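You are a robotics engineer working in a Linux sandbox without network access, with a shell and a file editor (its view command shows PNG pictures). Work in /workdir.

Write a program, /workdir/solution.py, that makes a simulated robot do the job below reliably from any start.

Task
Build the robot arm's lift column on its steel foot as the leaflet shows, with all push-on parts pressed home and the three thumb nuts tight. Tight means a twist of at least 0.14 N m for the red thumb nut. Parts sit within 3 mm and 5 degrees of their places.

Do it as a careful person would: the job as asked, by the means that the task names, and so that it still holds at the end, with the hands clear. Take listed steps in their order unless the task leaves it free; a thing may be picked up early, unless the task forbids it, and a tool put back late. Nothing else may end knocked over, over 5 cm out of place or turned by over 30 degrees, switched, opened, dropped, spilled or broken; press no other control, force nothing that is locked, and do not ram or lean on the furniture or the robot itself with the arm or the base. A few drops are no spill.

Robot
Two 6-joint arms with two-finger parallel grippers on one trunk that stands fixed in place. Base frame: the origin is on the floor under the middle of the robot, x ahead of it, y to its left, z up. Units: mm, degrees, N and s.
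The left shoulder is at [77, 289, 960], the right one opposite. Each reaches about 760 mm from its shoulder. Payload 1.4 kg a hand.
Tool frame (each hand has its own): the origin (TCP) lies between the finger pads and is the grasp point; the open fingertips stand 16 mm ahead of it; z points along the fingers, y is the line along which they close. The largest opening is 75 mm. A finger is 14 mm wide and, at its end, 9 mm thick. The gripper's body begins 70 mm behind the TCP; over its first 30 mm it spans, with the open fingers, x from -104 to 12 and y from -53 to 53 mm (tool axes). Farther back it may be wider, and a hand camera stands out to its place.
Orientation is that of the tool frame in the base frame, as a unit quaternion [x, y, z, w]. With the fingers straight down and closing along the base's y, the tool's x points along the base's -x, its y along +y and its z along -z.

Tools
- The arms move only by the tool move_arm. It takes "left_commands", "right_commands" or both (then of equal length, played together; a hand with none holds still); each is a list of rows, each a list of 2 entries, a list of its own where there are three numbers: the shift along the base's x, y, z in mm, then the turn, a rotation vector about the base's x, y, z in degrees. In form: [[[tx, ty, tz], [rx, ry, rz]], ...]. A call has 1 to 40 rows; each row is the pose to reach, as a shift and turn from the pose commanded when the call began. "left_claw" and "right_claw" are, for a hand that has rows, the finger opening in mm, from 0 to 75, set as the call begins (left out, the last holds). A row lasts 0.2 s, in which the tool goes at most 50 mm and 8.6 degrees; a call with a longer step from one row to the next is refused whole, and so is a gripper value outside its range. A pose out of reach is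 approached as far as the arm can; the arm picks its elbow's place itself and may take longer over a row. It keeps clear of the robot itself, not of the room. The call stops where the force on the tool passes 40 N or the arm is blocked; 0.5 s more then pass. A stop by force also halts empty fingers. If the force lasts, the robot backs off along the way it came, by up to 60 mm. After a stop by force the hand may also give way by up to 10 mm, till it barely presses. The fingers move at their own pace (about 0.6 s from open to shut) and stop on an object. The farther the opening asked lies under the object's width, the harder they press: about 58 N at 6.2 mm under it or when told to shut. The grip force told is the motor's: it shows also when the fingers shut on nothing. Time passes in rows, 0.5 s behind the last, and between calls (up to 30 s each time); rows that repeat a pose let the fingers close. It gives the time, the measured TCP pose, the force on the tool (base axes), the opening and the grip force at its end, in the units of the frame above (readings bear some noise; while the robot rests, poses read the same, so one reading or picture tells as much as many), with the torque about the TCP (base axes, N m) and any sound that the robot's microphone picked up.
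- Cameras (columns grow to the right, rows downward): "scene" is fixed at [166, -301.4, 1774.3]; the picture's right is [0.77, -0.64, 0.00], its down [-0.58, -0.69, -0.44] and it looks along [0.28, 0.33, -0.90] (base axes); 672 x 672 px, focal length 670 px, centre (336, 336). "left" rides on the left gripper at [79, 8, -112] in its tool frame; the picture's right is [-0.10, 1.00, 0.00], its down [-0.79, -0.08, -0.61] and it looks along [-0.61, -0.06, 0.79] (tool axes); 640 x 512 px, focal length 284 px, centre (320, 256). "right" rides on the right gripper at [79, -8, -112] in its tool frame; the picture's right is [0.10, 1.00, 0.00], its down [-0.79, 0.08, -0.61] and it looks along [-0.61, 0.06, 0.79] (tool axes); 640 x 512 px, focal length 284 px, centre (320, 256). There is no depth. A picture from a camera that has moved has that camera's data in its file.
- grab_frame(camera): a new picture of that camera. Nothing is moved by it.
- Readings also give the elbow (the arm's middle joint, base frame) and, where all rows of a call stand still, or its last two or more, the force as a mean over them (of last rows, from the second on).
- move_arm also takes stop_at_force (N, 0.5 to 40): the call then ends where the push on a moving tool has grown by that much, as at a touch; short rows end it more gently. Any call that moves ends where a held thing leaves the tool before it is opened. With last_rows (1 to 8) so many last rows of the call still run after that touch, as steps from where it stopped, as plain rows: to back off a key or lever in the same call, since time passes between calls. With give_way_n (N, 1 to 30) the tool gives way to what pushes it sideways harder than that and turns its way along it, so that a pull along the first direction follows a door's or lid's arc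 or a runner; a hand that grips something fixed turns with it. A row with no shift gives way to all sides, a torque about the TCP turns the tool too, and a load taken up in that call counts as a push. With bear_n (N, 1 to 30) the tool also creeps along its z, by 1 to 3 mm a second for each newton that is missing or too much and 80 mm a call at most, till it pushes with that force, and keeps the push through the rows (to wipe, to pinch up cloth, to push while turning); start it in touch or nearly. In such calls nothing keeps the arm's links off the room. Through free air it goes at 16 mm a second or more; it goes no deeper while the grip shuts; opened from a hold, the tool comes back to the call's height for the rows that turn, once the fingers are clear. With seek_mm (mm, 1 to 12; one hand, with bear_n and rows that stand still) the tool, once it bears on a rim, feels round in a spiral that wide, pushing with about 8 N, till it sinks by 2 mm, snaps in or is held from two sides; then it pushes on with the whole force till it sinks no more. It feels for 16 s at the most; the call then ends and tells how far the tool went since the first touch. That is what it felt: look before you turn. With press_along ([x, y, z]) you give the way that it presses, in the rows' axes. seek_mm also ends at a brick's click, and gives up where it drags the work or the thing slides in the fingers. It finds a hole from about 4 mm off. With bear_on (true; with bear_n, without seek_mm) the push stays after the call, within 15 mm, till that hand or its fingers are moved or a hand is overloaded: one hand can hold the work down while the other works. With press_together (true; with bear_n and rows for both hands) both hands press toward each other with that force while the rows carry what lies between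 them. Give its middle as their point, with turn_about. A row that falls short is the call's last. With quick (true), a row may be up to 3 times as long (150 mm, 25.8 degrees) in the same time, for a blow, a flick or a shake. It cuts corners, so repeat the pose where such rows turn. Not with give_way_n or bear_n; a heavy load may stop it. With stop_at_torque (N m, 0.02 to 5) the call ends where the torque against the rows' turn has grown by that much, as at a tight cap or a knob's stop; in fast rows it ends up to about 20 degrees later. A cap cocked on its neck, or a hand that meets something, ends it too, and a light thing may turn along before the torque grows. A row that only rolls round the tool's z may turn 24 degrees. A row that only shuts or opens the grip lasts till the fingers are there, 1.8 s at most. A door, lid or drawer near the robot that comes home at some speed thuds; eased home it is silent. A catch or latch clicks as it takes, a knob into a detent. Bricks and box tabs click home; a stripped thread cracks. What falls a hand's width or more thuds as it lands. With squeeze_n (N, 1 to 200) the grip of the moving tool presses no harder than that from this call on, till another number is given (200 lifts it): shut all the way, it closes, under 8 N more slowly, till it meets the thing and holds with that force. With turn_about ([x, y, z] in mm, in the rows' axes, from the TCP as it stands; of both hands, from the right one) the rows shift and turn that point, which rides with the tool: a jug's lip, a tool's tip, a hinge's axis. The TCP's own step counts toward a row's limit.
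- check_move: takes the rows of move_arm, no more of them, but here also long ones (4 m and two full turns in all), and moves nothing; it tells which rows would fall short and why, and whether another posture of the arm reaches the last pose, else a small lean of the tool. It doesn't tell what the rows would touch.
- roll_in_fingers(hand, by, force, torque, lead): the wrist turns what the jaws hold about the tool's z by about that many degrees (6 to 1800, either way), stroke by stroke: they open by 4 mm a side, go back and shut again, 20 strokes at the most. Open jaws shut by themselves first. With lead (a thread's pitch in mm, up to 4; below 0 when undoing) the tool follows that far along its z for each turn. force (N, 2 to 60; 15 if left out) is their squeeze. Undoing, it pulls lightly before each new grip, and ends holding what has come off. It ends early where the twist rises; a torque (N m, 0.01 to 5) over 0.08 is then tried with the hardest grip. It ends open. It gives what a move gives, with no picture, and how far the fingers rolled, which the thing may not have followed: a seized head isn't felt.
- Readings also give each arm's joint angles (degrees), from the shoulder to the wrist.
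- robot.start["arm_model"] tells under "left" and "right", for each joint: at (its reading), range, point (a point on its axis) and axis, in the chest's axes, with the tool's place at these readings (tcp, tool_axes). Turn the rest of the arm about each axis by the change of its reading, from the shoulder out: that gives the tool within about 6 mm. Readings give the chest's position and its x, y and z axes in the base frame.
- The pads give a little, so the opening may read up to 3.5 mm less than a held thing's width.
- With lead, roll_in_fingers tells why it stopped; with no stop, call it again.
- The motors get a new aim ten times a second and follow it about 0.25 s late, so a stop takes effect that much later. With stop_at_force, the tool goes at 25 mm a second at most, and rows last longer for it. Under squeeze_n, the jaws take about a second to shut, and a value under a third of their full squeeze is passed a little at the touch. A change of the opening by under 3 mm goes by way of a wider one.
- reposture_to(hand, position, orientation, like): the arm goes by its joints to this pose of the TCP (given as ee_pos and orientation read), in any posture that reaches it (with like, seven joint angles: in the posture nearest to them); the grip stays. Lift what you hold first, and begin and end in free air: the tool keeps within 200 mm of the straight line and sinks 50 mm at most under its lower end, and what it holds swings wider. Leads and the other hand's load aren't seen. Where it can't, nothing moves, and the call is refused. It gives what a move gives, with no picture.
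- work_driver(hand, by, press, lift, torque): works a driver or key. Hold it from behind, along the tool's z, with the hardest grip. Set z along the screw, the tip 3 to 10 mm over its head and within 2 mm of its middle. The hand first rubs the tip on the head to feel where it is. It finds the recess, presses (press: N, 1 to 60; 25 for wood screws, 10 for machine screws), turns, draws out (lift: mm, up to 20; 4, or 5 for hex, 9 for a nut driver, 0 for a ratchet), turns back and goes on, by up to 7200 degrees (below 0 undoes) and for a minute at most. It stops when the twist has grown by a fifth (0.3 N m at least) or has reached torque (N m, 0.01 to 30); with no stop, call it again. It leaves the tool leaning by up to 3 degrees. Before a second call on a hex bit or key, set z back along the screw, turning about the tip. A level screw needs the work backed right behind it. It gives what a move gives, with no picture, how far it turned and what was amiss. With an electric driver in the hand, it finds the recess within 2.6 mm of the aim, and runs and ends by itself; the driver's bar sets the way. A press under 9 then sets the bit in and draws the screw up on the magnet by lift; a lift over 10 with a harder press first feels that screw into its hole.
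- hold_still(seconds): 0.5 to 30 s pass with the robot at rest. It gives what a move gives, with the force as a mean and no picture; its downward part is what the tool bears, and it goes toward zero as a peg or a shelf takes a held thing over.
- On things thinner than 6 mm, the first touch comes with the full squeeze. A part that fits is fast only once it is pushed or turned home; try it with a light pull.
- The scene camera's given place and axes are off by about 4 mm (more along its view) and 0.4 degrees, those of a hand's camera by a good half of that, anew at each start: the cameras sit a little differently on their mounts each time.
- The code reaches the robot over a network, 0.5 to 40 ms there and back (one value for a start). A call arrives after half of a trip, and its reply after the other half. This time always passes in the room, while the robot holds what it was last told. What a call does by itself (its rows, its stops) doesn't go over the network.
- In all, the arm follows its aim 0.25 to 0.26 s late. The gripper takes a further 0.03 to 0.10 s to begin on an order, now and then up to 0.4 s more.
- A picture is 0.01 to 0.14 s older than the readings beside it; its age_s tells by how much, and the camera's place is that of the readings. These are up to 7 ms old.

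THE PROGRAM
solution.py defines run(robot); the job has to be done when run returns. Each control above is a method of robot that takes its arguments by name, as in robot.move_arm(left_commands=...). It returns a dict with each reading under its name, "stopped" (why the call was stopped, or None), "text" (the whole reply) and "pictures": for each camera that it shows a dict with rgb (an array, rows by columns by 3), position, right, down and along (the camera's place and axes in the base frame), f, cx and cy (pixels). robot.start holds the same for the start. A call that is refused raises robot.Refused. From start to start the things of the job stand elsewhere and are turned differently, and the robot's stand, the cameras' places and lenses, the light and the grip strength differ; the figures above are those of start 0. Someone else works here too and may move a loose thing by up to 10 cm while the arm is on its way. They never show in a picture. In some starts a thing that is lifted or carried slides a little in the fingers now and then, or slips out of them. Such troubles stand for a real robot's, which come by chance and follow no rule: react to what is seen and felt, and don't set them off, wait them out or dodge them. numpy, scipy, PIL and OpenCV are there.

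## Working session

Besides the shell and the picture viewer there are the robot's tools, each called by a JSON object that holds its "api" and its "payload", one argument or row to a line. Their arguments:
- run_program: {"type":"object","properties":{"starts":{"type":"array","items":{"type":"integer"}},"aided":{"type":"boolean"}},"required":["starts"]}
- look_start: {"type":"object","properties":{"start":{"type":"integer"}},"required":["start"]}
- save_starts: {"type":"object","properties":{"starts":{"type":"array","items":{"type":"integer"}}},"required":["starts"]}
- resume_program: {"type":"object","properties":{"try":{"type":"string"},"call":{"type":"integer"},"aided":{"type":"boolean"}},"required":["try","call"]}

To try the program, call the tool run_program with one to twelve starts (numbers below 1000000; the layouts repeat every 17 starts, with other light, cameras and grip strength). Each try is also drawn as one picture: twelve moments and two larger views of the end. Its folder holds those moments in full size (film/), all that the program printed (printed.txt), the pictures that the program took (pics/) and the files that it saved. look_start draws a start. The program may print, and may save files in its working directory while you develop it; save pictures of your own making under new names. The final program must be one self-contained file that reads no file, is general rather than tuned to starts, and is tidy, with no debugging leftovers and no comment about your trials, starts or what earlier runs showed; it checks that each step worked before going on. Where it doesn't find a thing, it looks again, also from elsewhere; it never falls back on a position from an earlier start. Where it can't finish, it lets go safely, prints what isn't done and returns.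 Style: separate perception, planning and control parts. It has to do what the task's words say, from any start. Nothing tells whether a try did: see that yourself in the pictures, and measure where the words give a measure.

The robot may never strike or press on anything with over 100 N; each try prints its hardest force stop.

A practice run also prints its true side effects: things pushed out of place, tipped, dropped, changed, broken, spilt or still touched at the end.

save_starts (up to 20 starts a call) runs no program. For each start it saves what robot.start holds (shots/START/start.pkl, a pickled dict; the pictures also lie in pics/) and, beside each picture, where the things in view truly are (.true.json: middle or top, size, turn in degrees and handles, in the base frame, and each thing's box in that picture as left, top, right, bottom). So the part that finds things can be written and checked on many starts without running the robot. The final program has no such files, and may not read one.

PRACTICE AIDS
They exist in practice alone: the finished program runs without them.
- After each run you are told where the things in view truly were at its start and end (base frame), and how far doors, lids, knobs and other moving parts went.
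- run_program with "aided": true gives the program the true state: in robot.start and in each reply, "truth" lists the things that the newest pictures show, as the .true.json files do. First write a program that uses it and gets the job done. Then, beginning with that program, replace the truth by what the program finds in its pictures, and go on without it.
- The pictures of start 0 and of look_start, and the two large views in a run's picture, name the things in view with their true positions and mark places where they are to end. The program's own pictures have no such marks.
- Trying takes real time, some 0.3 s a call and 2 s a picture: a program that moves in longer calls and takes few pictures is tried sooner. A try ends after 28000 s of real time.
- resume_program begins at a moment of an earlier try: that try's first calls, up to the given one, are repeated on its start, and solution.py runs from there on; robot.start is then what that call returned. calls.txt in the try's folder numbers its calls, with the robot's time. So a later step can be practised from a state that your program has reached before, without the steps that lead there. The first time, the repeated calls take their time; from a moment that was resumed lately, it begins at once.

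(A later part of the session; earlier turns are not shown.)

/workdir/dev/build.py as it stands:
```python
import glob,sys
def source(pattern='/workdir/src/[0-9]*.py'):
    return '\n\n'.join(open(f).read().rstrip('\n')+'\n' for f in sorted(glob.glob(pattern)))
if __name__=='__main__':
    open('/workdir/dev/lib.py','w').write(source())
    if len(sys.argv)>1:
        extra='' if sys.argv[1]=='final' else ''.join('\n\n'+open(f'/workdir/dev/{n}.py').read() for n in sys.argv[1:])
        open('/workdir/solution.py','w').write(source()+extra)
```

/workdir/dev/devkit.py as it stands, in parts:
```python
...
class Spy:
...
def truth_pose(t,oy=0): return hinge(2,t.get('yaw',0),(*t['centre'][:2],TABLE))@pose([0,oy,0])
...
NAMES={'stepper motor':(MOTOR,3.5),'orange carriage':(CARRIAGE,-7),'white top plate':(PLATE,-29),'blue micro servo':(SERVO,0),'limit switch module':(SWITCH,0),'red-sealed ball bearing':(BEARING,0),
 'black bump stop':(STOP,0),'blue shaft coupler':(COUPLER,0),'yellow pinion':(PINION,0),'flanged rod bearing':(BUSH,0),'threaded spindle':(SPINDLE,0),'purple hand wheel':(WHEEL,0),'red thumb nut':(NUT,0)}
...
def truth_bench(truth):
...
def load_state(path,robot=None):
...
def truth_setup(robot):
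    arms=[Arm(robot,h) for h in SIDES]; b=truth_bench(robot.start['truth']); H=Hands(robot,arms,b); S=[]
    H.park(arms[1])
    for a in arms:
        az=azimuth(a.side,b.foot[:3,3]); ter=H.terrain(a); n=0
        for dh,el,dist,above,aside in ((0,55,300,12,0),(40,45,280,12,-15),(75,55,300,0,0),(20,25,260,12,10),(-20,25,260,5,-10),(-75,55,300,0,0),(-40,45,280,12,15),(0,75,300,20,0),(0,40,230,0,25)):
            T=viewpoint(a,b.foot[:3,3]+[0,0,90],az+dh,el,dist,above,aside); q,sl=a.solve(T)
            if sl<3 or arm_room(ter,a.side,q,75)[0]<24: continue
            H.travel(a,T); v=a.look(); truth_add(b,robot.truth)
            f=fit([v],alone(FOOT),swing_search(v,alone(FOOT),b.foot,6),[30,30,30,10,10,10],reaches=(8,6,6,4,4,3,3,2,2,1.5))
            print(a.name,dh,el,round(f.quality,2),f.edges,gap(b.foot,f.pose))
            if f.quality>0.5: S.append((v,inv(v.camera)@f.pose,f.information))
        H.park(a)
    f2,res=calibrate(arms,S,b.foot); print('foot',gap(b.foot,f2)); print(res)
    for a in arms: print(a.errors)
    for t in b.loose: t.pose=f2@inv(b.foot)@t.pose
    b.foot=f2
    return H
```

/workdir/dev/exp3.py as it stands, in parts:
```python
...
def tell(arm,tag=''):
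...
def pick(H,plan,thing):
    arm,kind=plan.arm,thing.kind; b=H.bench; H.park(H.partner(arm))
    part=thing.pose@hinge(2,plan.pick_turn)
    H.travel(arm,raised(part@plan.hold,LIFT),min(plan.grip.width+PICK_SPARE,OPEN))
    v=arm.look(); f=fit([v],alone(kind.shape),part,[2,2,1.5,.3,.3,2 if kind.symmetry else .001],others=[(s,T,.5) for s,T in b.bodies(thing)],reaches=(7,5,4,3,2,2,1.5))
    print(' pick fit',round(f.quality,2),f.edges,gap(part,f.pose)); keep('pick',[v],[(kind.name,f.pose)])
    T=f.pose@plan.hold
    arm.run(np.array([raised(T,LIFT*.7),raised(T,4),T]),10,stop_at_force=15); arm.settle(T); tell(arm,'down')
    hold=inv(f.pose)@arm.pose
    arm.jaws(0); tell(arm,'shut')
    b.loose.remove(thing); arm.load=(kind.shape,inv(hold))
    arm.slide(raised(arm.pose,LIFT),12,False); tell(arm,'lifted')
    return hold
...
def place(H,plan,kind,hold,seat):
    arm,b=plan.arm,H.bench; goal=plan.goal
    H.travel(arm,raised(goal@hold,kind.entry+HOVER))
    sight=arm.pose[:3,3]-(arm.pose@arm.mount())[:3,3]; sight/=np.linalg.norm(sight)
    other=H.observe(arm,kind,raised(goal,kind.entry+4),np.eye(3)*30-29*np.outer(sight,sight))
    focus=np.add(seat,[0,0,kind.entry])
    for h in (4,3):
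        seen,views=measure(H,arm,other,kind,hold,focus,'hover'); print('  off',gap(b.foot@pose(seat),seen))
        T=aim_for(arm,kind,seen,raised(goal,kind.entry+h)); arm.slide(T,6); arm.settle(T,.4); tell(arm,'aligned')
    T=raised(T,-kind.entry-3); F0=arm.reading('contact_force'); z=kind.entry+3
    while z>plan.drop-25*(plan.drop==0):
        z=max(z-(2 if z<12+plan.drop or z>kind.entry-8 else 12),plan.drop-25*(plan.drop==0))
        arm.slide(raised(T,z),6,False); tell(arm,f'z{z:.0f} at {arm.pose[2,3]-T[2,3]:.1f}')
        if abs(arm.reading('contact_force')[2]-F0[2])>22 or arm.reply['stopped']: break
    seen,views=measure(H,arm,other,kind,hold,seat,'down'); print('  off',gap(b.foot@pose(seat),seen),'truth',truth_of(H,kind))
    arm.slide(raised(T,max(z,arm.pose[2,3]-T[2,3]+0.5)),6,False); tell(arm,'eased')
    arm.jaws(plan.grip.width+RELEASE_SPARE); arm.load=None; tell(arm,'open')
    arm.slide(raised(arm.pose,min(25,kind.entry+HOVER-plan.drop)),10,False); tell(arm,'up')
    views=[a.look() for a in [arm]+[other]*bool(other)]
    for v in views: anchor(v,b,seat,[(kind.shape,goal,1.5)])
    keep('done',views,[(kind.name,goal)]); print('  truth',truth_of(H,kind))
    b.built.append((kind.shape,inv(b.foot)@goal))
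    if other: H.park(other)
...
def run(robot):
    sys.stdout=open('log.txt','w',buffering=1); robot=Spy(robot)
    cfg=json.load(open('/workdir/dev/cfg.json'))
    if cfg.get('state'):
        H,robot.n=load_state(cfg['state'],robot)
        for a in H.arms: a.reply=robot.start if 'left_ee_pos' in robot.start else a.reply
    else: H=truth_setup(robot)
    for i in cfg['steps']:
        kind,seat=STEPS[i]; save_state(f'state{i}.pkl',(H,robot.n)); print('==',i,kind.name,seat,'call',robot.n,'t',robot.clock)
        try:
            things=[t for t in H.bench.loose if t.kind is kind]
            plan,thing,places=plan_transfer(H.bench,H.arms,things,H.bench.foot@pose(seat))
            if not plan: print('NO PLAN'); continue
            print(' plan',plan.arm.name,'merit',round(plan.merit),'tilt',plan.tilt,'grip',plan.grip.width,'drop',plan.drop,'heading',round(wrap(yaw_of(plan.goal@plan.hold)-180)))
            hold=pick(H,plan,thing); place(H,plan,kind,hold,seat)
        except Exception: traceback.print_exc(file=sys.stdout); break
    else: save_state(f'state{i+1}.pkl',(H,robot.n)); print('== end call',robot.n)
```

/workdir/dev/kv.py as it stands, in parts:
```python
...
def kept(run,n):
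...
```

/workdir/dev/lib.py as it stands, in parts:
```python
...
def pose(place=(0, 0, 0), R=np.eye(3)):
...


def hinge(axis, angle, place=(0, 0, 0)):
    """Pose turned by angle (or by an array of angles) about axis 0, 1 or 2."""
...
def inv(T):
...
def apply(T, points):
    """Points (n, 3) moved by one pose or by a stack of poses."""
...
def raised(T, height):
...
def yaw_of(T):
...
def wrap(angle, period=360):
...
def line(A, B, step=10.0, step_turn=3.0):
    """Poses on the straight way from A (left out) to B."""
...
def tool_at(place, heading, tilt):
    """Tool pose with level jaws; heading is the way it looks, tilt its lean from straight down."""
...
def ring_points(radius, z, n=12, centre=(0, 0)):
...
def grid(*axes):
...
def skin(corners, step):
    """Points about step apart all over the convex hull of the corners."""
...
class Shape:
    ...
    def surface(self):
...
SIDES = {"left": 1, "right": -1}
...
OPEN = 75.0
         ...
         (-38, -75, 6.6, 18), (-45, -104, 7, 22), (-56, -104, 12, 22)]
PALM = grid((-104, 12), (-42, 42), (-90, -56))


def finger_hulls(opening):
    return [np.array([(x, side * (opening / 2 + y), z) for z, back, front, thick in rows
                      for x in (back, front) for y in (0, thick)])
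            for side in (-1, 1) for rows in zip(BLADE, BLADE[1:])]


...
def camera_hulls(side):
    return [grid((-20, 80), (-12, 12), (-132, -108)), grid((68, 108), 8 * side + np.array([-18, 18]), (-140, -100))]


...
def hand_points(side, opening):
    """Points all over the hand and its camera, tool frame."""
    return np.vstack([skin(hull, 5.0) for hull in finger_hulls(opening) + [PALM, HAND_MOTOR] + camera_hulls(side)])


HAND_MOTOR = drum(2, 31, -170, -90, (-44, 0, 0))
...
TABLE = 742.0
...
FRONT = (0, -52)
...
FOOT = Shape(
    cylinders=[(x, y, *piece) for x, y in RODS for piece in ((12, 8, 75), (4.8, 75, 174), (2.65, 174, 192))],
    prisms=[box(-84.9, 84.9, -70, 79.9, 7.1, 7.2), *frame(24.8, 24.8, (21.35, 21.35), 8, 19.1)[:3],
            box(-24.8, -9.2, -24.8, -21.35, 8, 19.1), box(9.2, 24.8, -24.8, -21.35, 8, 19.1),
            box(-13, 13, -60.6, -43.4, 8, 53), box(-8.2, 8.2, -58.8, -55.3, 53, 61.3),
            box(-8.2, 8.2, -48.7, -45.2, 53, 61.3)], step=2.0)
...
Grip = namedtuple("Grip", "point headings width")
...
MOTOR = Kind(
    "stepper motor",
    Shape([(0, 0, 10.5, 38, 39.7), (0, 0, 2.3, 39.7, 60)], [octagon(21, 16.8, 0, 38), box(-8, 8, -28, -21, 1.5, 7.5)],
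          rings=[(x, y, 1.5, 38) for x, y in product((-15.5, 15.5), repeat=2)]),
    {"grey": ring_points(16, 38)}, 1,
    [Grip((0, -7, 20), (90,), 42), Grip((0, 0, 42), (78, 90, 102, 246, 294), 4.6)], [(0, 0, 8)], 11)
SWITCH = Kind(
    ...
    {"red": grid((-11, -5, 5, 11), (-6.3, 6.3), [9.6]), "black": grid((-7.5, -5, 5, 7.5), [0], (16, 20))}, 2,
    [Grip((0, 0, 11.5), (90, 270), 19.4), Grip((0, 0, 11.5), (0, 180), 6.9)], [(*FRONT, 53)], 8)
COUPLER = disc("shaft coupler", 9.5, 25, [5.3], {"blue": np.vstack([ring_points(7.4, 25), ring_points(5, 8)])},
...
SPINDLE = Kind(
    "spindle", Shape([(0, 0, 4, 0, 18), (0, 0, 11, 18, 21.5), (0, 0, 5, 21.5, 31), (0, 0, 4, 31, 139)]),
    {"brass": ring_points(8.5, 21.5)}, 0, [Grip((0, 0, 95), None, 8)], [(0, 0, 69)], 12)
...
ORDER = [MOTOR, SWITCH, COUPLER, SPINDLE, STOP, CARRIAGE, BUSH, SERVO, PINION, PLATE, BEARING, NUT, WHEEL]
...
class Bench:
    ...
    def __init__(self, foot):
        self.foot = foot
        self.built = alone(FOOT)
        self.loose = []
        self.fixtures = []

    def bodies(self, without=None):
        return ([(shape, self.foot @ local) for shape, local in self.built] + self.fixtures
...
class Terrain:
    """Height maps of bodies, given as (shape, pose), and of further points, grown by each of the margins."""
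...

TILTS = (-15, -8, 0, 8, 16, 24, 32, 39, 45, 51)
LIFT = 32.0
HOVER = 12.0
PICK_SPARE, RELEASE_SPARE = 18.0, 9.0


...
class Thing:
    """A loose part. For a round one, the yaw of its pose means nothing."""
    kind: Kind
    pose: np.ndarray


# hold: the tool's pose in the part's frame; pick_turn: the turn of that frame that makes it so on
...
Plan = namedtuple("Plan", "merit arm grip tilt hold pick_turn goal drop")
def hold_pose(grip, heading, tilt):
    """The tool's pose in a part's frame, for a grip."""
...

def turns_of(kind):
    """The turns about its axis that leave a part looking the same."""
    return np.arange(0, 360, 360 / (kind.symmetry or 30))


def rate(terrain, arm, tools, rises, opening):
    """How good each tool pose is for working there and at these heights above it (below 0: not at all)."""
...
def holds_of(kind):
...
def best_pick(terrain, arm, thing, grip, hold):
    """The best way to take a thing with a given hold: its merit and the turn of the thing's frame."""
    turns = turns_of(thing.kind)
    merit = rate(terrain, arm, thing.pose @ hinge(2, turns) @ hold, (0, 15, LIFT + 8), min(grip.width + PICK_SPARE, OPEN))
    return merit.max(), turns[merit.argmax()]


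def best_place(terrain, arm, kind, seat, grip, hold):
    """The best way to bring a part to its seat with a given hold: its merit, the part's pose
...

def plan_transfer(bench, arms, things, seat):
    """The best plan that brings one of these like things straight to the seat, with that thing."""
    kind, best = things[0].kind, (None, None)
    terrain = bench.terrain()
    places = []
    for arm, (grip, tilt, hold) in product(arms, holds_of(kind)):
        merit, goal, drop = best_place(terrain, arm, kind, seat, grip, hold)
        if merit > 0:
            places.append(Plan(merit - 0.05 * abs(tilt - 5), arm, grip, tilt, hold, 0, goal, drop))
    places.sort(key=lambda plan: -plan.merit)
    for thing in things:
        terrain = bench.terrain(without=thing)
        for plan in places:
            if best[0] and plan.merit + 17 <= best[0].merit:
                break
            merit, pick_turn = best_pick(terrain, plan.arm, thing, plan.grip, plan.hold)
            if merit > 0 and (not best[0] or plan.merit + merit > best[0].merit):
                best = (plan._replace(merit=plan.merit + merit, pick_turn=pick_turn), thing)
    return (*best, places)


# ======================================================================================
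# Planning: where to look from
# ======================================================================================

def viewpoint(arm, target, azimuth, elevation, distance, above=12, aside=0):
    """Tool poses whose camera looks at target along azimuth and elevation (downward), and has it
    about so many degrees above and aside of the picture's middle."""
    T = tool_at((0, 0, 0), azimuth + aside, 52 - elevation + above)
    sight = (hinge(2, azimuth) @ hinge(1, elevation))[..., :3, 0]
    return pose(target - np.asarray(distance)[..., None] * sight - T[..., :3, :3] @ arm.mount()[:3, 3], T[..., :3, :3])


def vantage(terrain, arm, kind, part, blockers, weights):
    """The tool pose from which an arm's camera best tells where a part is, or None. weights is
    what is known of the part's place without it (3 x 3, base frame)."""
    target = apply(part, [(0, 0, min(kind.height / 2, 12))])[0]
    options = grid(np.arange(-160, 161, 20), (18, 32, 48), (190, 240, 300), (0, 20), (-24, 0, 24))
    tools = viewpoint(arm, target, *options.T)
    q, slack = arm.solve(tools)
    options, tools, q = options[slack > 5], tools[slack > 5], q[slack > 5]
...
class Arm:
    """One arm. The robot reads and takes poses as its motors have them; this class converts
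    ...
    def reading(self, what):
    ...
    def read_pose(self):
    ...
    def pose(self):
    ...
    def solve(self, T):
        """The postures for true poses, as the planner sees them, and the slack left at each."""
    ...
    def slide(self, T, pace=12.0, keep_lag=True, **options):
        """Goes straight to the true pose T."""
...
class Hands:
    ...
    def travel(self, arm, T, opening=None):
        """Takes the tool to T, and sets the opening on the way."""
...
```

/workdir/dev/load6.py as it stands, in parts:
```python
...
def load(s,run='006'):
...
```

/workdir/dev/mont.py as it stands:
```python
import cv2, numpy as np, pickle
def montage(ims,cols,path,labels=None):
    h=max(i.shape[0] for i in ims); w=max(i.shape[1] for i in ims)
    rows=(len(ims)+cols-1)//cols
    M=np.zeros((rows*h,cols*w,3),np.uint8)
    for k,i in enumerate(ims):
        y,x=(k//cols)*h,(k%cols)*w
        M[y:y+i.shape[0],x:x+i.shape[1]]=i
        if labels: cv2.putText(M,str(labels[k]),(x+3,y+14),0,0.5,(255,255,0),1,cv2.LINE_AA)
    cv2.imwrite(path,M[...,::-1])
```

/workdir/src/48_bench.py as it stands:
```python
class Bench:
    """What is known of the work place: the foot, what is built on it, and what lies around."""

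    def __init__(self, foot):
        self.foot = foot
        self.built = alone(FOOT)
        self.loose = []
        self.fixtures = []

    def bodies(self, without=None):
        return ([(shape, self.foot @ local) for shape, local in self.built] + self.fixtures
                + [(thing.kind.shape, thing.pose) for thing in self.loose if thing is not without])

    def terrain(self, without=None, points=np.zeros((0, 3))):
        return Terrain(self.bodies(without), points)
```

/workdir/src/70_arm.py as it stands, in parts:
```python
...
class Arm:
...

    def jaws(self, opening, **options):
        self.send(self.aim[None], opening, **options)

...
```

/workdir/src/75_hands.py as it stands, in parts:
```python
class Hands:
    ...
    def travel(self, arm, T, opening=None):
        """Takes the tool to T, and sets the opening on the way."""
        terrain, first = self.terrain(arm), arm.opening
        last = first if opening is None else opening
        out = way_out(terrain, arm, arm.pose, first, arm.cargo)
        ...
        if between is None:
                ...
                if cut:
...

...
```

View /workdir/tmp/a.png

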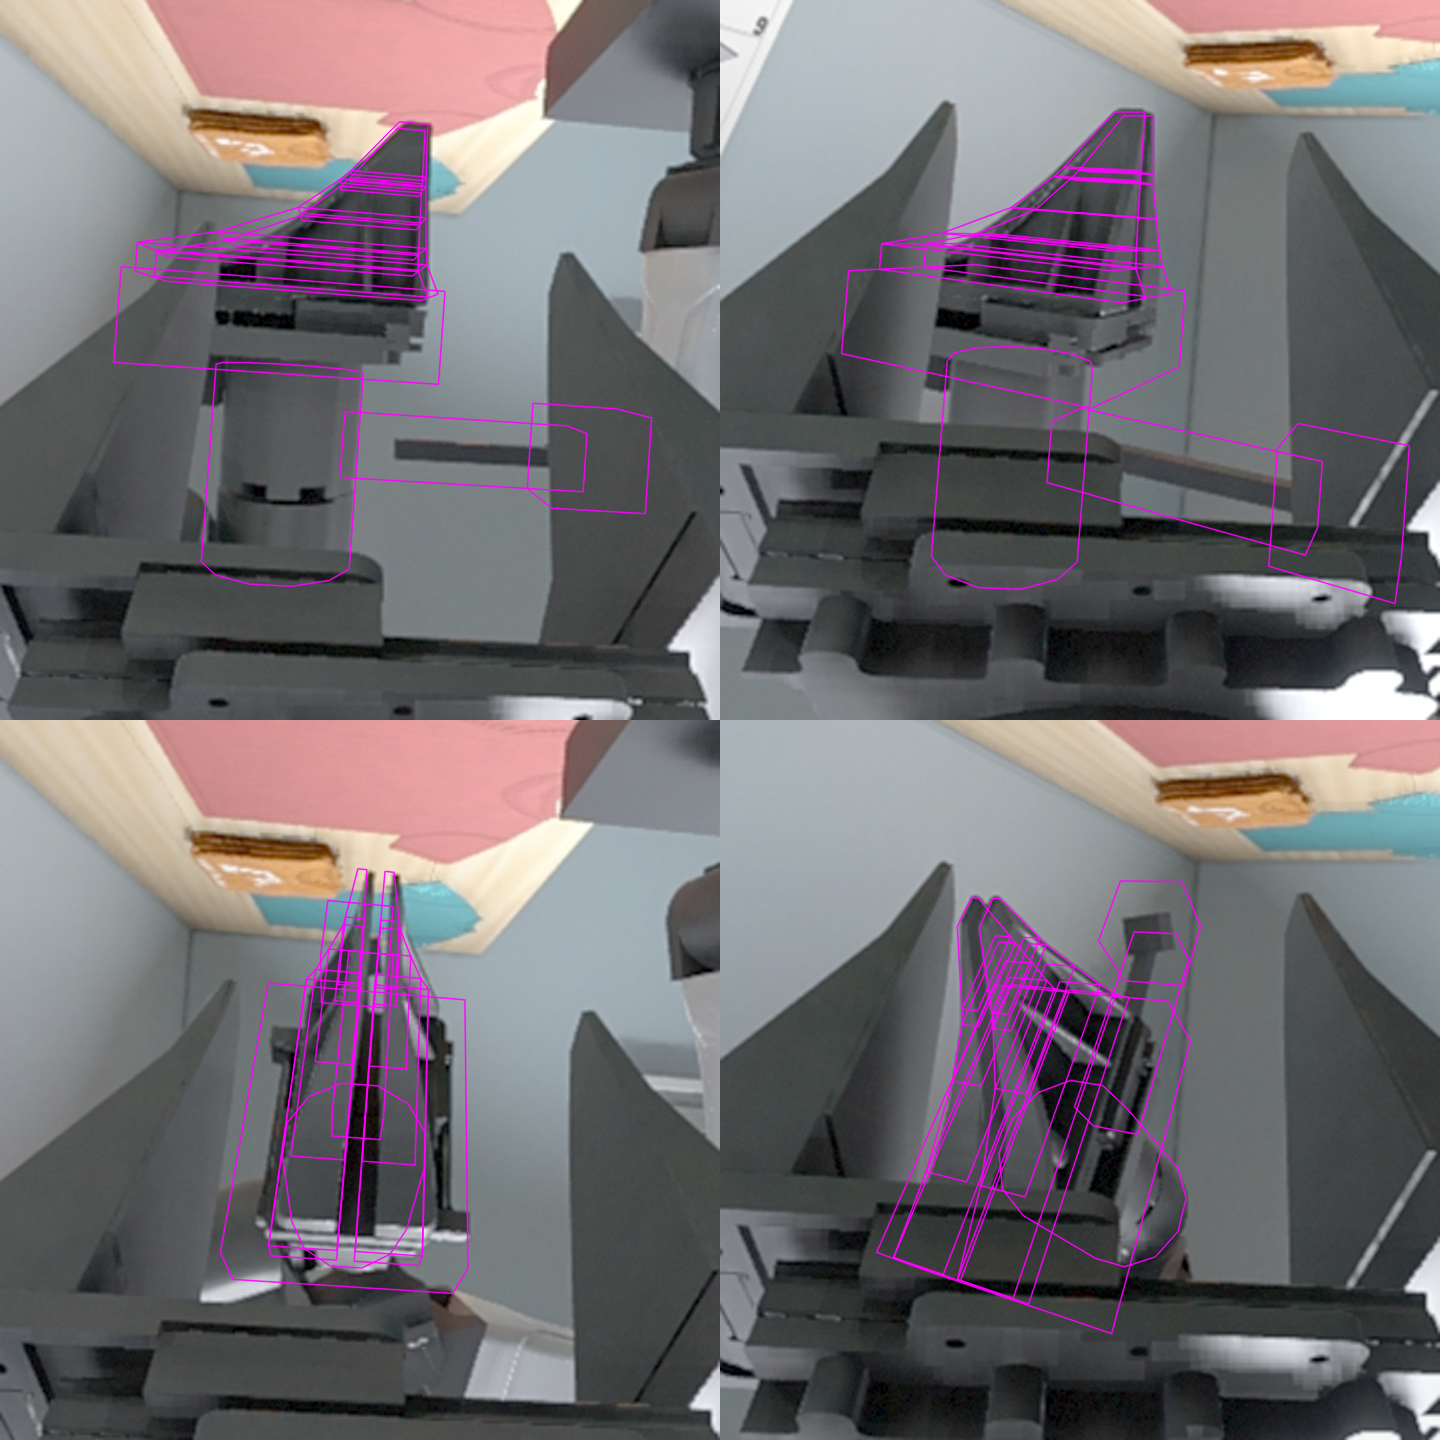

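```bash
cd /workdir/dev; grep -n -E "aligned|z12|eased|open|anchor|up call" ../runs/008_start5/log.txt | head -12 | cut -c1-175; cat > t0.py <<'E'
from kv import *
V,items=kept('008_start5',4); print(V[0].tool)
E
python t0.py; ls ../runs/008_start5/film | head -3
```

```text
18:  anchor right 0.1 797 [0. 0. 0.]
19:  anchor left 0.68 826 [-1.29 -0.52  0.52]
22:   aligned call 31 t70 pos [383.48 -68.85 849.57] lag [0. 0. 0.] F [ 0.7  4.  15.8] T [-1.41  0.13  0.16] w 3.9 stopped in row 5 (right hand): the force on the tool passed 
23:  anchor right 0.56 785 [-0.51  0.91  2.46]
24:  anchor left 0.69 840 [-1.11 -0.29  0.15]
27:   aligned call 36 t76 pos [382.89 -68.96 849.49] lag [0. 0. 0.] F [-0.2  4.2 15.1] T [-1.28  0.03  0.13] w 3.9 stopped in row 6 (right hand): the force on the tool passed 
28:   z12 at 42.3 call 37 t77 pos [382.99 -69.25 849.42] lag [0. 0. 0.] F [-0.8  3.9 15.6] T [-1.29  0.07  0.14] w 3.9 stopped in row 6 (right hand): the force on the tool pas
29:  anchor right 0.56 801 [-0.73  0.95  2.46]
30:  anchor left 0.7 842 [-0.92 -0.09  0.23]
33:   eased call 40 t80 pos [381.07 -68.11 849.86] lag [-1.24 -1.28 -0.11] F [-0.8  3.2 15.1] T [-1.39 -0.1   0.21] w 3.9  []
34:   open call 41 t81 pos [381.25 -67.81 850.18] lag [-1.04 -0.98  0.19] F [ 3.9  5.7 17.8] T [-1.34  0.05  0.24] w 13.9  []
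35:   up call 42 t82 pos [379.84 -67.52 863.72] lag [-1.52  0.37 -9.37] F [ 1.1  0.2 -1.6] T [-0.03 -0.04  0.04] w 13.9  []
[[ -0.94   0.34   0.03 382.1 ]
 [  0.34   0.94  -0.03 -68.01]
 [ -0.04  -0.02  -1.   851.86]
 [  0.     0.     0.     1.  ]]
00_0s.png
01_20s.png
02_47s.png
```

```bash
cd /workdir/dev; cat > exp4.py <<'E'
def run(robot):
    sys.stdout=open('log.txt','w',buffering=1); robot=Spy(robot)
    H,robot.n=load_state('/workdir/runs/008_start10/state0.pkl',robot)
    L,R=H.arms; b=H.bench; shown=False
    for a in H.arms: a.reply=robot.start if 'left_ee_pos' in robot.start else a.reply
    tip=apply(b.foot,[(-58,0,192)])[0]; b.loose=[t for t in b.loose if t.kind is SPINDLE]
    def at(hd,x,y,z):
        T=tool_at((0,0,0),hd,0); return pose(tip-T[:3,:3]@[x,y,z],T[:3,:3])
    def sync():
        if np.linalg.norm(L.read_pose[:3,3]-L.aim[:3,3])>2.5: L.aim=L.read_pose
    H.travel(L,at(0,-44,-100,-75),6)
    for hd in (80,60,40,20,0,-20,-40,-60,-80,-100,-120,-140):
        d=tool_at((0,0,0),hd,0)[:3,:3].T@[0,-1,0]; out=[]
        for z in (-66,-77,-97):
            P=lambda r: at(hd,-44+r*d[0],r*d[1],z)
            if L.solve(P(80))[1]<0 or L.solve(P(40))[1]<0: continue
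            L.slide(P(74),20,False); sync()
            cut=L.run(line(L.pose,P(28)),1.6,stop_at_force=6)
            p=apply(inv(L.pose),[tip])[0]; out.append(f"({p[0]:.0f},{p[1]:.0f},{p[2]:.0f}) r{np.hypot(p[0]+44,p[1]):.1f} F{np.linalg.norm(L.reading('contact_force')):.0f}"+('' if cut else ' FREE'))
            if cut and not shown: print(L.reply['text'][:1200]); shown=True
            L.slide(P(78),20,False); sync()
        print(hd,' | '.join(out))
    H.travel(L,at(80,40,0,-60))
    for x,y in ((25,0),(50,0),(50,14),(50,-12),(79,8),(79,26),(79,-12),(95,8),(105,8)):
        hd=88 ; P=lambda z: at(hd,x,y,z)
        L.slide(P(-84),20,False); sync()
        cut=L.run(line(L.pose,P(-128)),1.6,stop_at_force=6)
        print(x,y,apply(inv(L.pose),[tip])[0],L.reading('contact_force'),L.reading('wrist_torque'),'' if cut else 'FREE')
        L.slide(P(-80),20,False); sync()
E
python - <<'E'
from lib import *
for hd in (80,0,-90): print(hd,tool_at((0,0,0),hd,0)[:3,:3].T@[0,-1,0])
E
python build.py devkit exp4
```

```text
80 [ 9.84807753e-01 -1.73648178e-01 -1.20604166e-16]
0 [ 0. -1.  0.]
-90 [-1.0000000e+00 -6.1232340e-17  1.2246468e-16]
```

{"api": "resume_program", "payload": {
  "try": "008_start10",
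  "call": 23
}}

```text
start 10: the program ran to its end; ended at 335 s after 138 calls; force stops 0; side effects: none; picture: runs/010_start10/film.png
truly, at the start (base frame, mm): column foot middle [348.0, 10.0, 838.0], turned -90.0 degrees; stepper motor middle [481.0, 181.0, 772.0], turned -96.0 degrees; orange carriage middle [300.0, 227.0, 751.0], turned -79.0 degrees; blue micro servo middle [468.0, 68.0, 758.0], turned 80.0 degrees; white top plate middle [570.0, 306.0, 749.0], turned 4.0 degrees; red-sealed ball bearing middle [516.0, -95.0, 746.0], turned 104.0 degrees; black bump stop middle [422.0, 180.0, 750.0], turned -178.0 degrees; flanged rod bearing middle [429.0, -126.0, 760.0], turned 47.0 degrees; black bump stop middle [364.0, -120.0, 750.0], turned 176.0 degrees; flanged rod bearing middle [408.0, -196.0, 760.0], turned 87.0 degrees; black bump stop middle [518.0, -296.0, 750.0], turned 144.0 degrees; flanged rod bearing middle [280.0, -229.0, 760.0], turned -116.0 degrees; blue shaft coupler middle [310.0, -154.0, 754.0], turned 158.0 degrees; threaded spindle middle [493.0, -45.0, 815.0], turned -90.0 degrees; limit switch module middle [474.0, -203.0, 755.0], turned -8.0 degrees; yellow pinion middle [239.0, -73.0, 749.0], turned 36.0 degrees
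truly, at the end (base frame, mm): column foot middle [348.0, 10.0, 838.0], turned -90.0 degrees; stepper motor middle [481.0, 181.0, 772.0], turned -96.0 degrees; orange carriage middle [358.0, 229.0, 751.0], turned -81.0 degrees; blue micro servo middle [468.0, 68.0, 758.0], turned 80.0 degrees; white top plate middle [570.0, 306.0, 749.0], turned 4.0 degrees; red-sealed ball bearing middle [516.0, -95.0, 746.0], turned 104.0 degrees; black bump stop middle [422.0, 180.0, 750.0], turned -178.0 degrees; flanged rod bearing middle [429.0, -126.0, 760.0], turned 47.0 degrees; black bump stop middle [364.0, -120.0, 750.0], turned 176.0 degrees; flanged rod bearing middle [408.0, -196.0, 760.0], turned 87.0 degrees; black bump stop middle [518.0, -296.0, 750.0], turned 144.0 degrees; flanged rod bearing middle [280.0, -229.0, 760.0], turned -116.0 degrees; blue shaft coupler middle [310.0, -154.0, 754.0], turned 158.0 degrees; threaded spindle middle [493.0, -45.0, 815.0], turned -90.0 degrees; limit switch module middle [474.0, -203.0, 755.0], turned -8.0 degrees; purple hand wheel middle [418.0, -312.0, 752.0], turned 57.0 degrees
```

```bash
cd /workdir; cat runs/010_start10/log.txt | cut -c1-1300
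```

```text
clock: 63.1
left_ee_pos: [331.1, 80.8, 867.1]
left_orientation: [-0.621, 0.784, -0.005, -0.004]
left_contact_force: [2.2, -1.0, 0.2]
left_wrist_torque: [0.06, -0.04, 0.01]
left_grip_width: 5.3
left_gripper_force: 0.1
left_joint angles: [31.8, 17.9, 0.0, 110.3, 51.5, 89.4, 108.6]
left_elbow: [145.2, 246.9, 1209.4]
right_ee_pos: [272.8, -471.2, 1022.3]
right_orientation: [0.333, 0.939, -0.034, 0.084]
right_contact_force: [-0.3, -0.2, -0.6]
right_wrist_torque: [0.01, 0.0, 0.03]
right_grip_width: 74.9
right_gripper_force: 0.0
right_joint angles: [-38.6, 0.9, 0.0, 93.1, 75.6, 90.4, 0.5]
right_elbow: [78.7, -314.8, 1221.7]
left joints allow a turn about the tool's z of: [230.0, 0.0]
chest position: [0.1, -0.1, 960.0]
chest axes: [[1.0, 0.0, 0.0], [0.0, 1.0, 0.0], [0.0, 0.0, 1.0]]
stopped in row 15 (left hand): the force on the tool changed by as much as was asked; the commanded pose now lies on the row's line, as far along as the tool got
80 (14,-11,-67) r59.3 F2 | (14,-9,-76) r58.8 F2 | (14,-10,-96) r58.7 F1
60 (12,-32,-69) r64.4 F3 | (9,-33,-78) r62.4 F1 | (11,-32,-97) r63.9 F3
40 (-11,-35,-65) r48.4 F1 | (-11,-40,-77) r51.9 F3 | (-9,-45,-96) r57.2 F2
20 (-25,-53,-66) r56.5 F3 | (-26,-53,-77) r56.1 F0 | (-25,-56,-97) r59.3 F2
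0 (-42,-48,-63) r48.2 F1 | (-45,-54,-78) r53.5 F3 | (-44,-56,-98) r56.5 F1
-20 (-59,-53,-65) r55.2 F2 | (-65,-54,-77) r57.8 F2 | (-64,-55,-95) r58.5 F1
-40 (-77,-38,-67) r50.0 F1 | (-77,-45,-75) r55.6 F2 | (-84,-49,-99) r63.7 F1
-60 (-99,-31,-67) r63.7 F1 | (-99,-33,-74) r63.7 F2 | (-105,-35,-96) r70.2 F1
-80 (-101,-10,-67) r57.5 F2 | (-101,-9,-76) r57.9 F1 | (-106,-11,-95) r62.9 F2
-100 (-101,10,-68) r57.4 F1 | (-100,9,-74) r56.6 F2 | (-105,13,-96) r61.9 F1
-120 (-101,30,-66) r64.2 F2 | (-99,32,-79) r63.5 F1 | (-101,34,-97) r66.0 F1
-140 (-78,36,-65) r49.3 F3 | (-77,41,-75) r52.8 F1 | (-80,47,-95) r59.1 F2
25 0 [  24.38    2.84 -116.94] [0.3 0.2 0.8] [ 0.02 -0.03  0.06] 
50 0 [  47.38   -1.95 -125.69] [-0.4  0.   1.6] [ 0.01 -0.04  0.01] FREE
50 14 [  48.08   12.94 -126.35] [ 0.6 -0.5  0.5] [0.   0.05 0.03] FREE
50 -12 [  47.1   -14.09 -125.9 ] [ 0.1 -0.4  1. ] [-0.01  0.01 -0.05] FREE
79 8 [  74.64    7.98 -113.47] [ 0.3 -0.3  0.4] [-0.05  0.01  0.  ] 
79 26 [  79.82   25.91 -128.31] [0.  0.3 0.6] [0.02 0.02 0.08] FREE
79 -12 [  77.23  -11.61 -125.28] [0.8 0.3 0.4] [0.02 0.02 0.  ] FREE
95 8 [  95.55    5.49 -113.44] [-0.2  0.  -0.2] [-0.11  0.01  0.  ] 
105 8 [ 102.99    8.65 -125.67] [-0.3  0.6  0.8] [-0.07  0.03 -0.03] FREE
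```

```bash
cd /workdir; python - <<'E'
p='src/20_robot.py'; s=open(p).read()
s=s.replace('''PALM = grid((-104, 12), (-42, 42), (-90, -56))
''','''PALM = grid((-104, 12), (-42, 42), (-90, -56))
PALM_CLEARANCE = np.array([(x, side * y, z) for x, y in ((10, 30), (-22, 52), (-68, 52), (-103, 33))
                           for side in (-1, 1) for z in (-100, -56)])
''')
s=s.replace('''def finger_hulls(opening):
    return [np.array([(x, side * (opening / 2 + y), z) for z, back, front, thick in rows
                      for x in (back, front) for y in (0, thick)])''','''def finger_hulls(opening, least=0):
    return [np.array([(x, side * (opening / 2 + y), z) for z, back, front, thick in rows
                      for x in (back, front) for y in (0, max(thick, least))])''')
s=s.replace('''    return [grid((-20, 80), (-12, 12), (-132, -108)), grid((68, 108), 8 * side + np.array([-18, 18]), (-140, -100))]''',
'''    bar = np.vstack([grid([x], y + np.array([-4, 4]), (-124, -116)) for x, y in ((0, 0), (80, 8 * side))])
    return [bar, grid((72, 100), 8 * side + np.array([-14, 14]), (-138, -110))]''')
s=s.replace('''skin(hull, 5.0) for hull in finger_hulls(opening) + [PALM, HAND_MOTOR] + camera_hulls(side)])''','''skin(hull, 5.0) for hull in finger_hulls(opening, 8) + [PALM_CLEARANCE, HAND_MOTOR] + camera_hulls(side)])''')
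open(p,'w').write(s)
E
cd dev; python build.py; cat > t9.py <<'E'
from lib import *
foot=pose([450,0,TABLE]); ter=Terrain([(FOOT,foot)])
tilts=np.arange(-30,61,5)
def room(T,op):
    h=hand_points(1,round(op)); P=apply(raised(T,np.array([0,12,25.])),h)
    return ter.room(P,np.clip(-h[:,2]/60,0,0.7)).min()
print(' '*22,''.join(f'{t:3d}' for t in tilts))
seat=foot@pose([0,0,8])
def row(n,g,hd,op):
    r=[room(seat@hold_pose(g,hd,t),op) for t in tilts]
    if max(r)>0: print(f'{n:22s}',''.join('  .' if x<0 else f'{x:3d}' for x in r))
for hd in (90,270):
  for off in (-14,-7,0,7):
    d=np.array([np.cos(np.radians(hd)),np.sin(np.radians(hd))])*off
    row(f'body h{hd:3d} off{off:4d}',Grip((*d,25),0,0),hd,48)
for hd in [*range(90,130,10),*range(180,250,10),*range(250,294,4)]: row(f'shaft h{hd}',Grip((0,0,42),0,0),hd,10)
E
python t9.py
```

```text
                       -30-25-20-15-10 -5  0  5 10 15 20 25 30 35 40 45 50 55 60
body h 90 off -14        .  .  .  .  .  .  .  .  .  .  .  0  0  0  2  6  6  6  9
body h 90 off  -7        .  .  .  .  .  .  .  .  .  .  .  .  0  0  0  2  6  6  6
body h 90 off   0        .  .  .  .  .  .  .  .  .  .  .  .  .  0  0  0  2  6  6
body h 90 off   7        .  .  .  .  .  .  .  .  .  .  .  .  .  .  0  0  0  4  6
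body h270 off -14        6  0  .  .  .  .  .  .  .  .  .  .  .  .  .  .  .  .  .
body h270 off  -7        6  6  .  .  .  .  .  .  .  .  .  .  .  .  .  .  .  .  .
body h270 off   0        9  9  2  .  .  .  .  .  .  .  .  .  .  .  .  .  .  .  .
body h270 off   7        9  9  9  .  .  .  .  .  .  .  .  .  .  .  .  .  .  .  .
shaft h90                .  .  .  .  .  .  .  .  .  .  .  .  .  0  0  0  2  9 13
shaft h100               .  .  .  .  .  .  .  .  .  .  .  .  .  .  .  .  .  2  6
shaft h240               6  2  0  .  .  .  .  .  .  .  .  .  .  .  .  .  .  .  .
shaft h250               4 13  9  6  2  0  .  .  .  .  .  .  .  .  .  .  .  .  .
shaft h254               4 13 13  6  6  4  0  .  .  .  .  .  .  .  .  .  .  .  .
shaft h258               4 13 13  6  2  2  4  .  .  .  .  .  .  .  .  .  .  .  .
shaft h262               4 13 13  4  .  .  6  0  0  0  0  .  .  .  .  .  .  .  .
shaft h266               6 13 13  4  .  .  2  0  0  .  .  .  .  .  .  .  .  .  .
shaft h270               6 13 13  4  .  .  .  .  .  .  .  .  .  .  .  .  .  .  .
shaft h274               6 13 13  4  .  .  .  .  .  .  .  .  .  .  .  .  .  .  .
shaft h278               4 13 13  4  .  .  .  .  .  .  .  .  .  .  .  .  .  .  .
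shaft h282               4 13  9  4  .  0  .  .  .  .  .  .  .  .  .  .  .  .  .
shaft h286               4 13  9  4  .  2  0  .  .  .  .  .  .  .  .  .  .  .  .
shaft h290               4 13  9  4  0  0  .  .  .  .  .  .  .  .  .  .  .  .  .
```

```bash
cd /workdir; python - <<'E'
p='src/30_kit.py'; s=open(p).read()
s=s.replace('''[Grip((0, -7, 20), (90,), 42), Grip((0, 0, 42), (78, 90, 102, 246, 294), 4.6)], [(0, 0, 8)], 11)''','''[Grip((0, -13, 24), (90,), 42), Grip((0, -4, 25), (270,), 42), Grip((0, 0, 42), (90, *range(254, 287, 4)), 4.6)],
    [(0, 0, 8)], 11)''')
s=s.replace("[(*FRONT, 53)], 8)","[(*FRONT, 56)], 6)").replace("Grip((0, 0, 11.5), (90, 270), 19.4), Grip((0, 0, 11.5), (0, 180), 6.9)","Grip((0, 0, 12.5), (90, 270), 19.4), Grip((0, 0, 12.5), (0, 180), 6.9)")
open(p,'w').write(s)
p='src/55_grasps.py'; s=open(p).read()
s=s.replace("TILTS = (-15, -8, 0, 8, 16, 24, 32, 39, 45, 51)","TILTS = (-26, -21, -15, -8, 0, 8, 16, 24, 32, 39, 45, 51, 56)")
open(p,'w').write(s)
E
cd dev; python build.py; cat > t10.py <<'E'
from lib import *
exec(open('devkit.py').read())
for s in range(17):
    d=pickle.load(open(f'../shots/{s}/start.pkl','rb')); R=type('R',(),{'start':d}); arms=[Arm(R,h) for h in SIDES]
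    b=truth_bench(json.load(open(f'../shots/{s}/pics/000_scene.true.json'))['things'])
    things=[t for t in b.loose if t.kind is MOTOR]
    p,th,places=plan_transfer(b,arms,things,b.foot@pose(MOTOR.seats[0]))
    f=lambda q:f"{q.arm.name[0]}/w{q.grip.width:.0f}/h{(yaw_of(q.hold)-180)%360:.0f}/t{q.tilt}/m{q.merit:.0f}"
    print(s,'direct',p and f(p),len(places),[f(q) for q in places[:3]])
E
python t10.py
```

```text
0 direct None 11 ['r/w5/h90/t56/m12', 'l/w5/h90/t56/m12', 'r/w42/h90/t45/m9']
1 direct l/w5/h90/t56/m28 27 ['l/w5/h286/t-21/m14', 'l/w5/h282/t-21/m14', 'l/w5/h278/t-21/m13']
2 direct None 10 ['r/w5/h90/t56/m12', 'l/w5/h90/t56/m12', 'r/w42/h90/t45/m9']
3 direct None 0 []
4 direct r/w5/h254/t-21/m24 26 ['l/w5/h286/t-21/m14', 'r/w5/h254/t-21/m14', 'l/w5/h282/t-21/m13']
5 direct r/w5/h278/t0/m29 16 ['r/w5/h278/t0/m13', 'r/w5/h254/t-21/m13', 'r/w5/h258/t-21/m11']
6 direct None 19 ['r/w5/h254/t-21/m14', 'r/w5/h254/t-26/m14', 'r/w5/h258/t-21/m13']
7 direct None 14 ['l/w5/h90/t56/m12', 'r/w5/h254/t-21/m12', 'r/w5/h90/t56/m12']
8 direct None 15 ['r/w5/h254/t-21/m12', 'l/w5/h90/t56/m12', 'r/w5/h90/t56/m12']
9 direct l/w42/h90/t45/m13 23 ['r/w5/h262/t-21/m13', 'r/w5/h266/t-21/m13', 'r/w5/h266/t-26/m13']
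10 direct l/w5/h90/t56/m28 23 ['r/w5/h254/t-21/m14', 'l/w5/h286/t-21/m14', 'r/w5/h258/t-21/m13']
11 direct None 43 ['l/w5/h254/t-21/m14', 'r/w5/h286/t-21/m14', 'r/w5/h282/t-21/m14']
12 direct None 26 ['l/w5/h286/t-21/m15', 'l/w5/h282/t-21/m14', 'l/w5/h278/t-21/m14']
13 direct None 19 ['r/w5/h258/t-21/m14', 'r/w5/h262/t-21/m13', 'r/w5/h262/t-26/m13']
14 direct None 15 ['r/w5/h90/t56/m12', 'l/w5/h90/t56/m12', 'l/w5/h286/t-26/m11']
15 direct None 12 ['l/w5/h90/t56/m12', 'r/w5/h90/t56/m12', 'r/w5/h254/t-26/m9']
16 direct r/w5/h254/t-21/m28 26 ['l/w5/h286/t-21/m14', 'l/w5/h282/t-21/m14', 'l/w5/h282/t-26/m13']
```

```bash
cd /workdir; python - <<'E'
p='src/55_grasps.py'; s=open(p).read()
s=s.replace("TILTS = (-26, -21, -15, -8, 0, 8,","TILTS = (-26, -21, -15, -10, -5, 0, 8,")
s=s[:s.index('def plan_transfer')]+'''def plan_transfer(bench, arms, things, seat):
    """The best plan that brings one of these like things to the seat, or to a place on the table
    from where a second plan can. Returns the plan, the thing and whether it leads to the seat."""
    kind, terrain = things[0].kind, bench.terrain()
    places = []
    for arm, (grip, tilt, hold) in product(arms, holds_of(kind)):
        merit, goal, drop = best_place(terrain, arm, kind, seat, grip, hold)
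        if merit > 0:
            places.append(Plan(merit - 0.05 * abs(tilt - 5), arm, grip, tilt, hold, 0, goal, drop))
    places.sort(key=lambda plan: -plan.merit)
    best = (Plan(0, *[None] * 7), None, True)
    for thing in things:
        terrain = bench.terrain(without=thing)
        for plan in places:
            if plan.merit + BEST_MERIT <= best[0].merit:
                break
            merit, pick_turn = best_pick(terrain, plan.arm, thing, plan.grip, plan.hold)
            if merit > 0 and plan.merit + merit > best[0].merit:
                best = (plan._replace(merit=plan.merit + merit, pick_turn=pick_turn), thing, True)
    for thing in things:
        if places and best[0].merit < places[0].merit + BEST_MERIT - RELAY_COST * (1 + 3 * thing.relays):
            relay = plan_relay(bench, arms, thing, places)
            if relay and relay.merit > best[0].merit:
                best = (relay, thing, False)
    return best


def plan_relay(bench, arms, thing, places):
    """A plan that sets a thing down where one of the plans in places can take it, or None."""
    kind, terrain = thing.kind, bench.terrain(without=thing)
    spots = bench.free_spots(thing)
    lying = (pose(spots)[:, None] @ hinge(2, np.arange(0, 360, 20))).reshape(-1, 4, 4)
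    way = np.linalg.norm(lying[:, :2, 3] - thing.pose[:2, 3], axis=1)
    picks = []
    for arm, (grip, tilt, hold) in product(arms, holds_of(kind)):
        merit, pick_turn = best_pick(terrain, arm, thing, grip, hold)
        if merit > 0:
            picks.append(Plan(merit - 0.05 * abs(tilt - 5), arm, grip, tilt, hold, pick_turn, None, 0))
    picks.sort(key=lambda plan: -plan.merit)
    turns, best = hinge(2, turns_of(kind)), None
    for second in places[:8]:
        slack = second.arm.solve(raised((lying @ second.hold)[:, None], np.array([0, LIFT + 8])))[1].min(1)
        near = [k for k in np.argsort(way - 25 * slack.clip(None, 14))[:150] if slack[k] > 6]
        ratings = rate(terrain, second.arm, lying[near] @ second.hold, (0, 15, LIFT + 8), pick_opening(second.grip))
        for k in np.argsort(-ratings.round(), kind="stable")[:10]:
            for first in picks[:25] if ratings[k] > 8 else ():
                bound = second.merit + min(ratings[k], first.merit) - RELAY_COST
                if best and bound <= best.merit + 0.5:
                    break
                goals = lying[near[k]] @ turns
                merit = rate(terrain, first.arm, goals @ first.hold, (0, 15, LIFT + 8), pick_opening(first.grip))
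                total = min(bound, second.merit + merit.max() - RELAY_COST)
                if merit.max() > 0 and (not best or total > best.merit):
                    best = first._replace(merit=total, goal=goals[merit.argmax()])
    return best
'''
s=s.replace("PICK_SPARE, RELEASE_SPARE = 18.0, 9.0","PICK_SPARE, RELEASE_SPARE = 18.0, 9.0\nBEST_MERIT, RELAY_COST = 17.0, 5.0")
s=s.replace("    pose: np.ndarray\n","    pose: np.ndarray\n    relays: int = 0\n")
s=s.replace("(0, 15, LIFT + 8), min(grip.width + PICK_SPARE, OPEN))","(0, 15, LIFT + 8), pick_opening(grip))")
s=s.replace("def turns_of(kind):",'''def pick_opening(grip):
    return min(grip.width + PICK_SPARE, OPEN)


def turns_of(kind):''')
open(p,'w').write(s)
p='src/48_bench.py'; s=open(p).read()
s=s.replace("        self.fixtures = []\n","        self.fixtures = []\n        self.trodden = apply(foot, grid((-85, 85), (-70, 80), [0]))\n")
s+='''
    def free_spots(self, thing):
        """Places for a thing that are clear of all else, and among places where things have lain."""
        radius = np.linalg.norm(thing.kind.shape.surface[:, :2], axis=1).max()
        spots = np.vstack([grid(np.arange(200, 640, 30), np.arange(-400, 440, 30), [TABLE]), [*thing.pose[:2, 3], TABLE]])
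        rim = ConvexHull(np.vstack([self.trodden] + [other.pose[:3, 3] for other in self.loose])[:, :2]).equations
        spots = spots[(spots[:, :2] @ rim[:, :2].T + rim[:, 2]).max(1) < 1]
        disc = np.vstack([ring_points(r, 0.5, int(r) + 1) for r in np.arange(radius, 0, -8)])
        return spots[self.terrain(thing).room(spots[:, None] + disc, 0) >= 13]
'''
open(p,'w').write(s)
E
cd dev; python build.py; cat > t8.py <<'E'
from lib import *
exec(open('devkit.py').read())
for s in map(int,sys.argv[1:]):
    d=pickle.load(open(f'../shots/{s}/start.pkl','rb')); R=type('R',(),{'start':d}); arms=[Arm(R,h) for h in SIDES]
    b=truth_bench(json.load(open(f'../shots/{s}/pics/000_scene.true.json'))['things']); print('S',s,end=' '); t0=time.time()
    b.trodden=np.vstack([b.trodden]+[t.pose[:3,3] for t in b.loose])
    for kind in ORDER:
        for seat in kind.seats:
            things=[t for t in b.loose if t.kind is kind]
            if not things: things=[Thing(kind,pose([350,-200,TABLE]))]; b.loose+=things
            for n in range(3):
                p,th,direct=plan_transfer(b,arms,things,b.foot@pose(seat))
                if direct: break
                th.pose=p.goal; th.relays+=1
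            if not th: print(kind.name[:8],'NONE;',end=' ')
            elif n or p.merit<24 or p.drop>30: print(f'{kind.name[:8]} {"R"*n} m{p.merit:.0f} t{p.tilt} d{p.drop};',end=' ')
            b.loose.remove(th or things[0])
            b.built.append((kind.shape,pose(seat)))
    print(' time',round(time.time()-t0),flush=True)
E
(timeout 570 python t8.py 0 2 5 1 4 6 12 13 > ../tmp/a.txt 2>&1 &) ; timeout 570 python t8.py 3 9 11 7 8 10 14 15 16; cat ../tmp/a.txt
```

```text
S 3 stepper  NONE; limit sw R m29 t24 d0; bump sto  m29 t8 d60; bump sto  m29 t16 d60;  time 41
S 9 stepper  R m29 t-21 d0; bump sto  m29 t8 d60; carriage R m29 t39 d25;  time 30
S 11 stepper  NONE; servo NONE; pinion NONE;  time 33
S 7 stepper  R m28 t-21 d0; bump sto  m26 t45 d60; carriage R m30 t45 d0; rod bear  m27 t45 d35; top plat R m30 t39 d0;  time 23
S 8 stepper  R m29 t56 d0; shaft co R m28 t-15 d0; bump sto  m28 t24 d60;  time 23
S 10 bump sto  m29 t16 d60; bump sto  m28 t16 d60; carriage R m29 t39 d25; servo R m31 t39 d0;  time 31
S 14 stepper  R m26 t-26 d0; bump sto  m27 t39 d60; carriage R m30 t45 d0;  time 23
S 15 stepper  NONE; limit sw R m31 t32 d0; bump sto  m27 t45 d60; rod bear  m27 t39 d50;  time 24
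S 16 bump sto  m29 t16 d60;  time 23
S 0 stepper  R m29 t56 d0; bump sto  m26 t45 d60; bump sto  m27 t39 d60; rod bear  m27 t39 d50;  time 33
S 2 stepper  R m29 t56 d0; limit sw R m31 t32 d0; shaft co R m16 t-21 d0; bump sto  m25 t45 d75; carriage R m30 t45 d0; rod bear  m26 t56 d50;  time 28
S 5 carriage R m29 t16 d10;  time 25
S 1 bump sto  m29 t16 d60;  time 22
S 4 stepper  R m29 t-21 d0; bump sto  m27 t16 d60; carriage R m29 t39 d25;  time 26
S 6 stepper  R m30 t-21 d0; bump sto  m29 t16 d60;  time 24
S 12 stepper  R m30 t-21 d0; shaft co R m31 t-10 d0; carriage R m30 t8 d0; servo R m33 t8 d0;  time 36
S 13 stepper  R m29 t-21 d0; bump sto  m28 t0 d60; servo R m31 t39 d0;  time 29
```

```bash
cd /workdir/dev; python - <<'E'
s=open('exp3.py').read()
s=s.replace("""    T=f.pose@plan.hold
""","""    tr=[raised(truth_pose(t,NAMES[t['name']][1]),4*(kind is SPINDLE)) for t in H.robot.truth if t['name'] in NAMES and NAMES[t['name']][0] is kind and t['foot_top_z'][0]<750]
    tr=[T for T in tr if all(np.linalg.norm(T[:2,3]-o.pose[:2,3])>12 for o in b.loose if o is not thing)]
    if tr and np.linalg.norm(tr[0][:2,3]-thing.pose[:2,3])>9: print(' MOVED'); thing.pose=tr[0]; return None
    T=f.pose@plan.hold
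""")
s=s.replace("z=max(z-(2 if z<12+plan.drop or z>kind.entry-8 else 12),plan.drop-25*(plan.drop==0))","z=max(z-(3 if z<12+plan.drop or z>kind.entry-6 else 15),plan.drop-25*(plan.drop==0))")
s=s.replace("-F0[2])>22","-F0[2])>24")
s=s[:s.index("            things=[t for t in H.bench.loose")]+'''            for attempt in range(5):
                things=[t for t in H.bench.loose if t.kind is kind]
                plan,thing,direct=plan_transfer(H.bench,H.arms,things,H.bench.foot@pose(seat))
                if not thing: print('NO PLAN'); return
                print(' plan',direct,plan.arm.name,'merit',round(plan.merit),'tilt',plan.tilt,'grip',plan.grip.width,'drop',plan.drop,'heading',round(wrap(yaw_of(plan.goal@plan.hold)-180)))
                hold=pick(H,plan,thing)
                if hold is None: continue
                if direct: place(H,plan,kind,hold,seat); break
                arm=plan.arm; T=plan.goal@hold; H.travel(arm,raised(T,LIFT)); arm.slide(raised(T,4),12,False); arm.slide(raised(T,-6),2,False,stop_at_force=7); tell(arm,'set down')
                thing.pose=arm.pose@inv(hold); thing.pose=hinge(2,yaw_of(thing.pose),(*thing.pose[:2,3],TABLE)); thing.relays+=1
                arm.jaws(pick_opening(plan.grip)); arm.load=None; arm.slide(raised(arm.pose,LIFT),12,False); H.bench.loose.append(thing)
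'''+s[s.index("        except Exception:"):]
open('exp3.py','w').write(s)
s=open('../src/75_hands.py').read()
s=s.replace("        terrain, first = self.terrain(arm), arm.opening\n","        arm.relax()\n        terrain, first = self.terrain(arm), arm.opening\n")
open('../src/75_hands.py','w').write(s)
s=open('../src/70_arm.py').read()
s=s.replace("    def jaws(self",'''    def relax(self):
        """In free air, notes where the aim really is: a stop may have left it beside the reading."""
        if np.linalg.norm(self.read_pose[:3, 3] - self.aim[:3, 3]) > 4:
            self.aim = self.read_pose

    def jaws(self''')
open('../src/70_arm.py','w').write(s)
s=open('devkit.py').read()
s=s.replace("    b.foot=f2\n","    b.foot=f2; b.trodden=np.vstack([b.trodden]+[t.pose[:3,3] for t in b.loose])\n")
open('devkit.py','w').write(s)
E
echo '{"steps":[0,1,2,3,4,5,6,7]}' > cfg.json; python build.py devkit exp3
```

```text
(no output)
```

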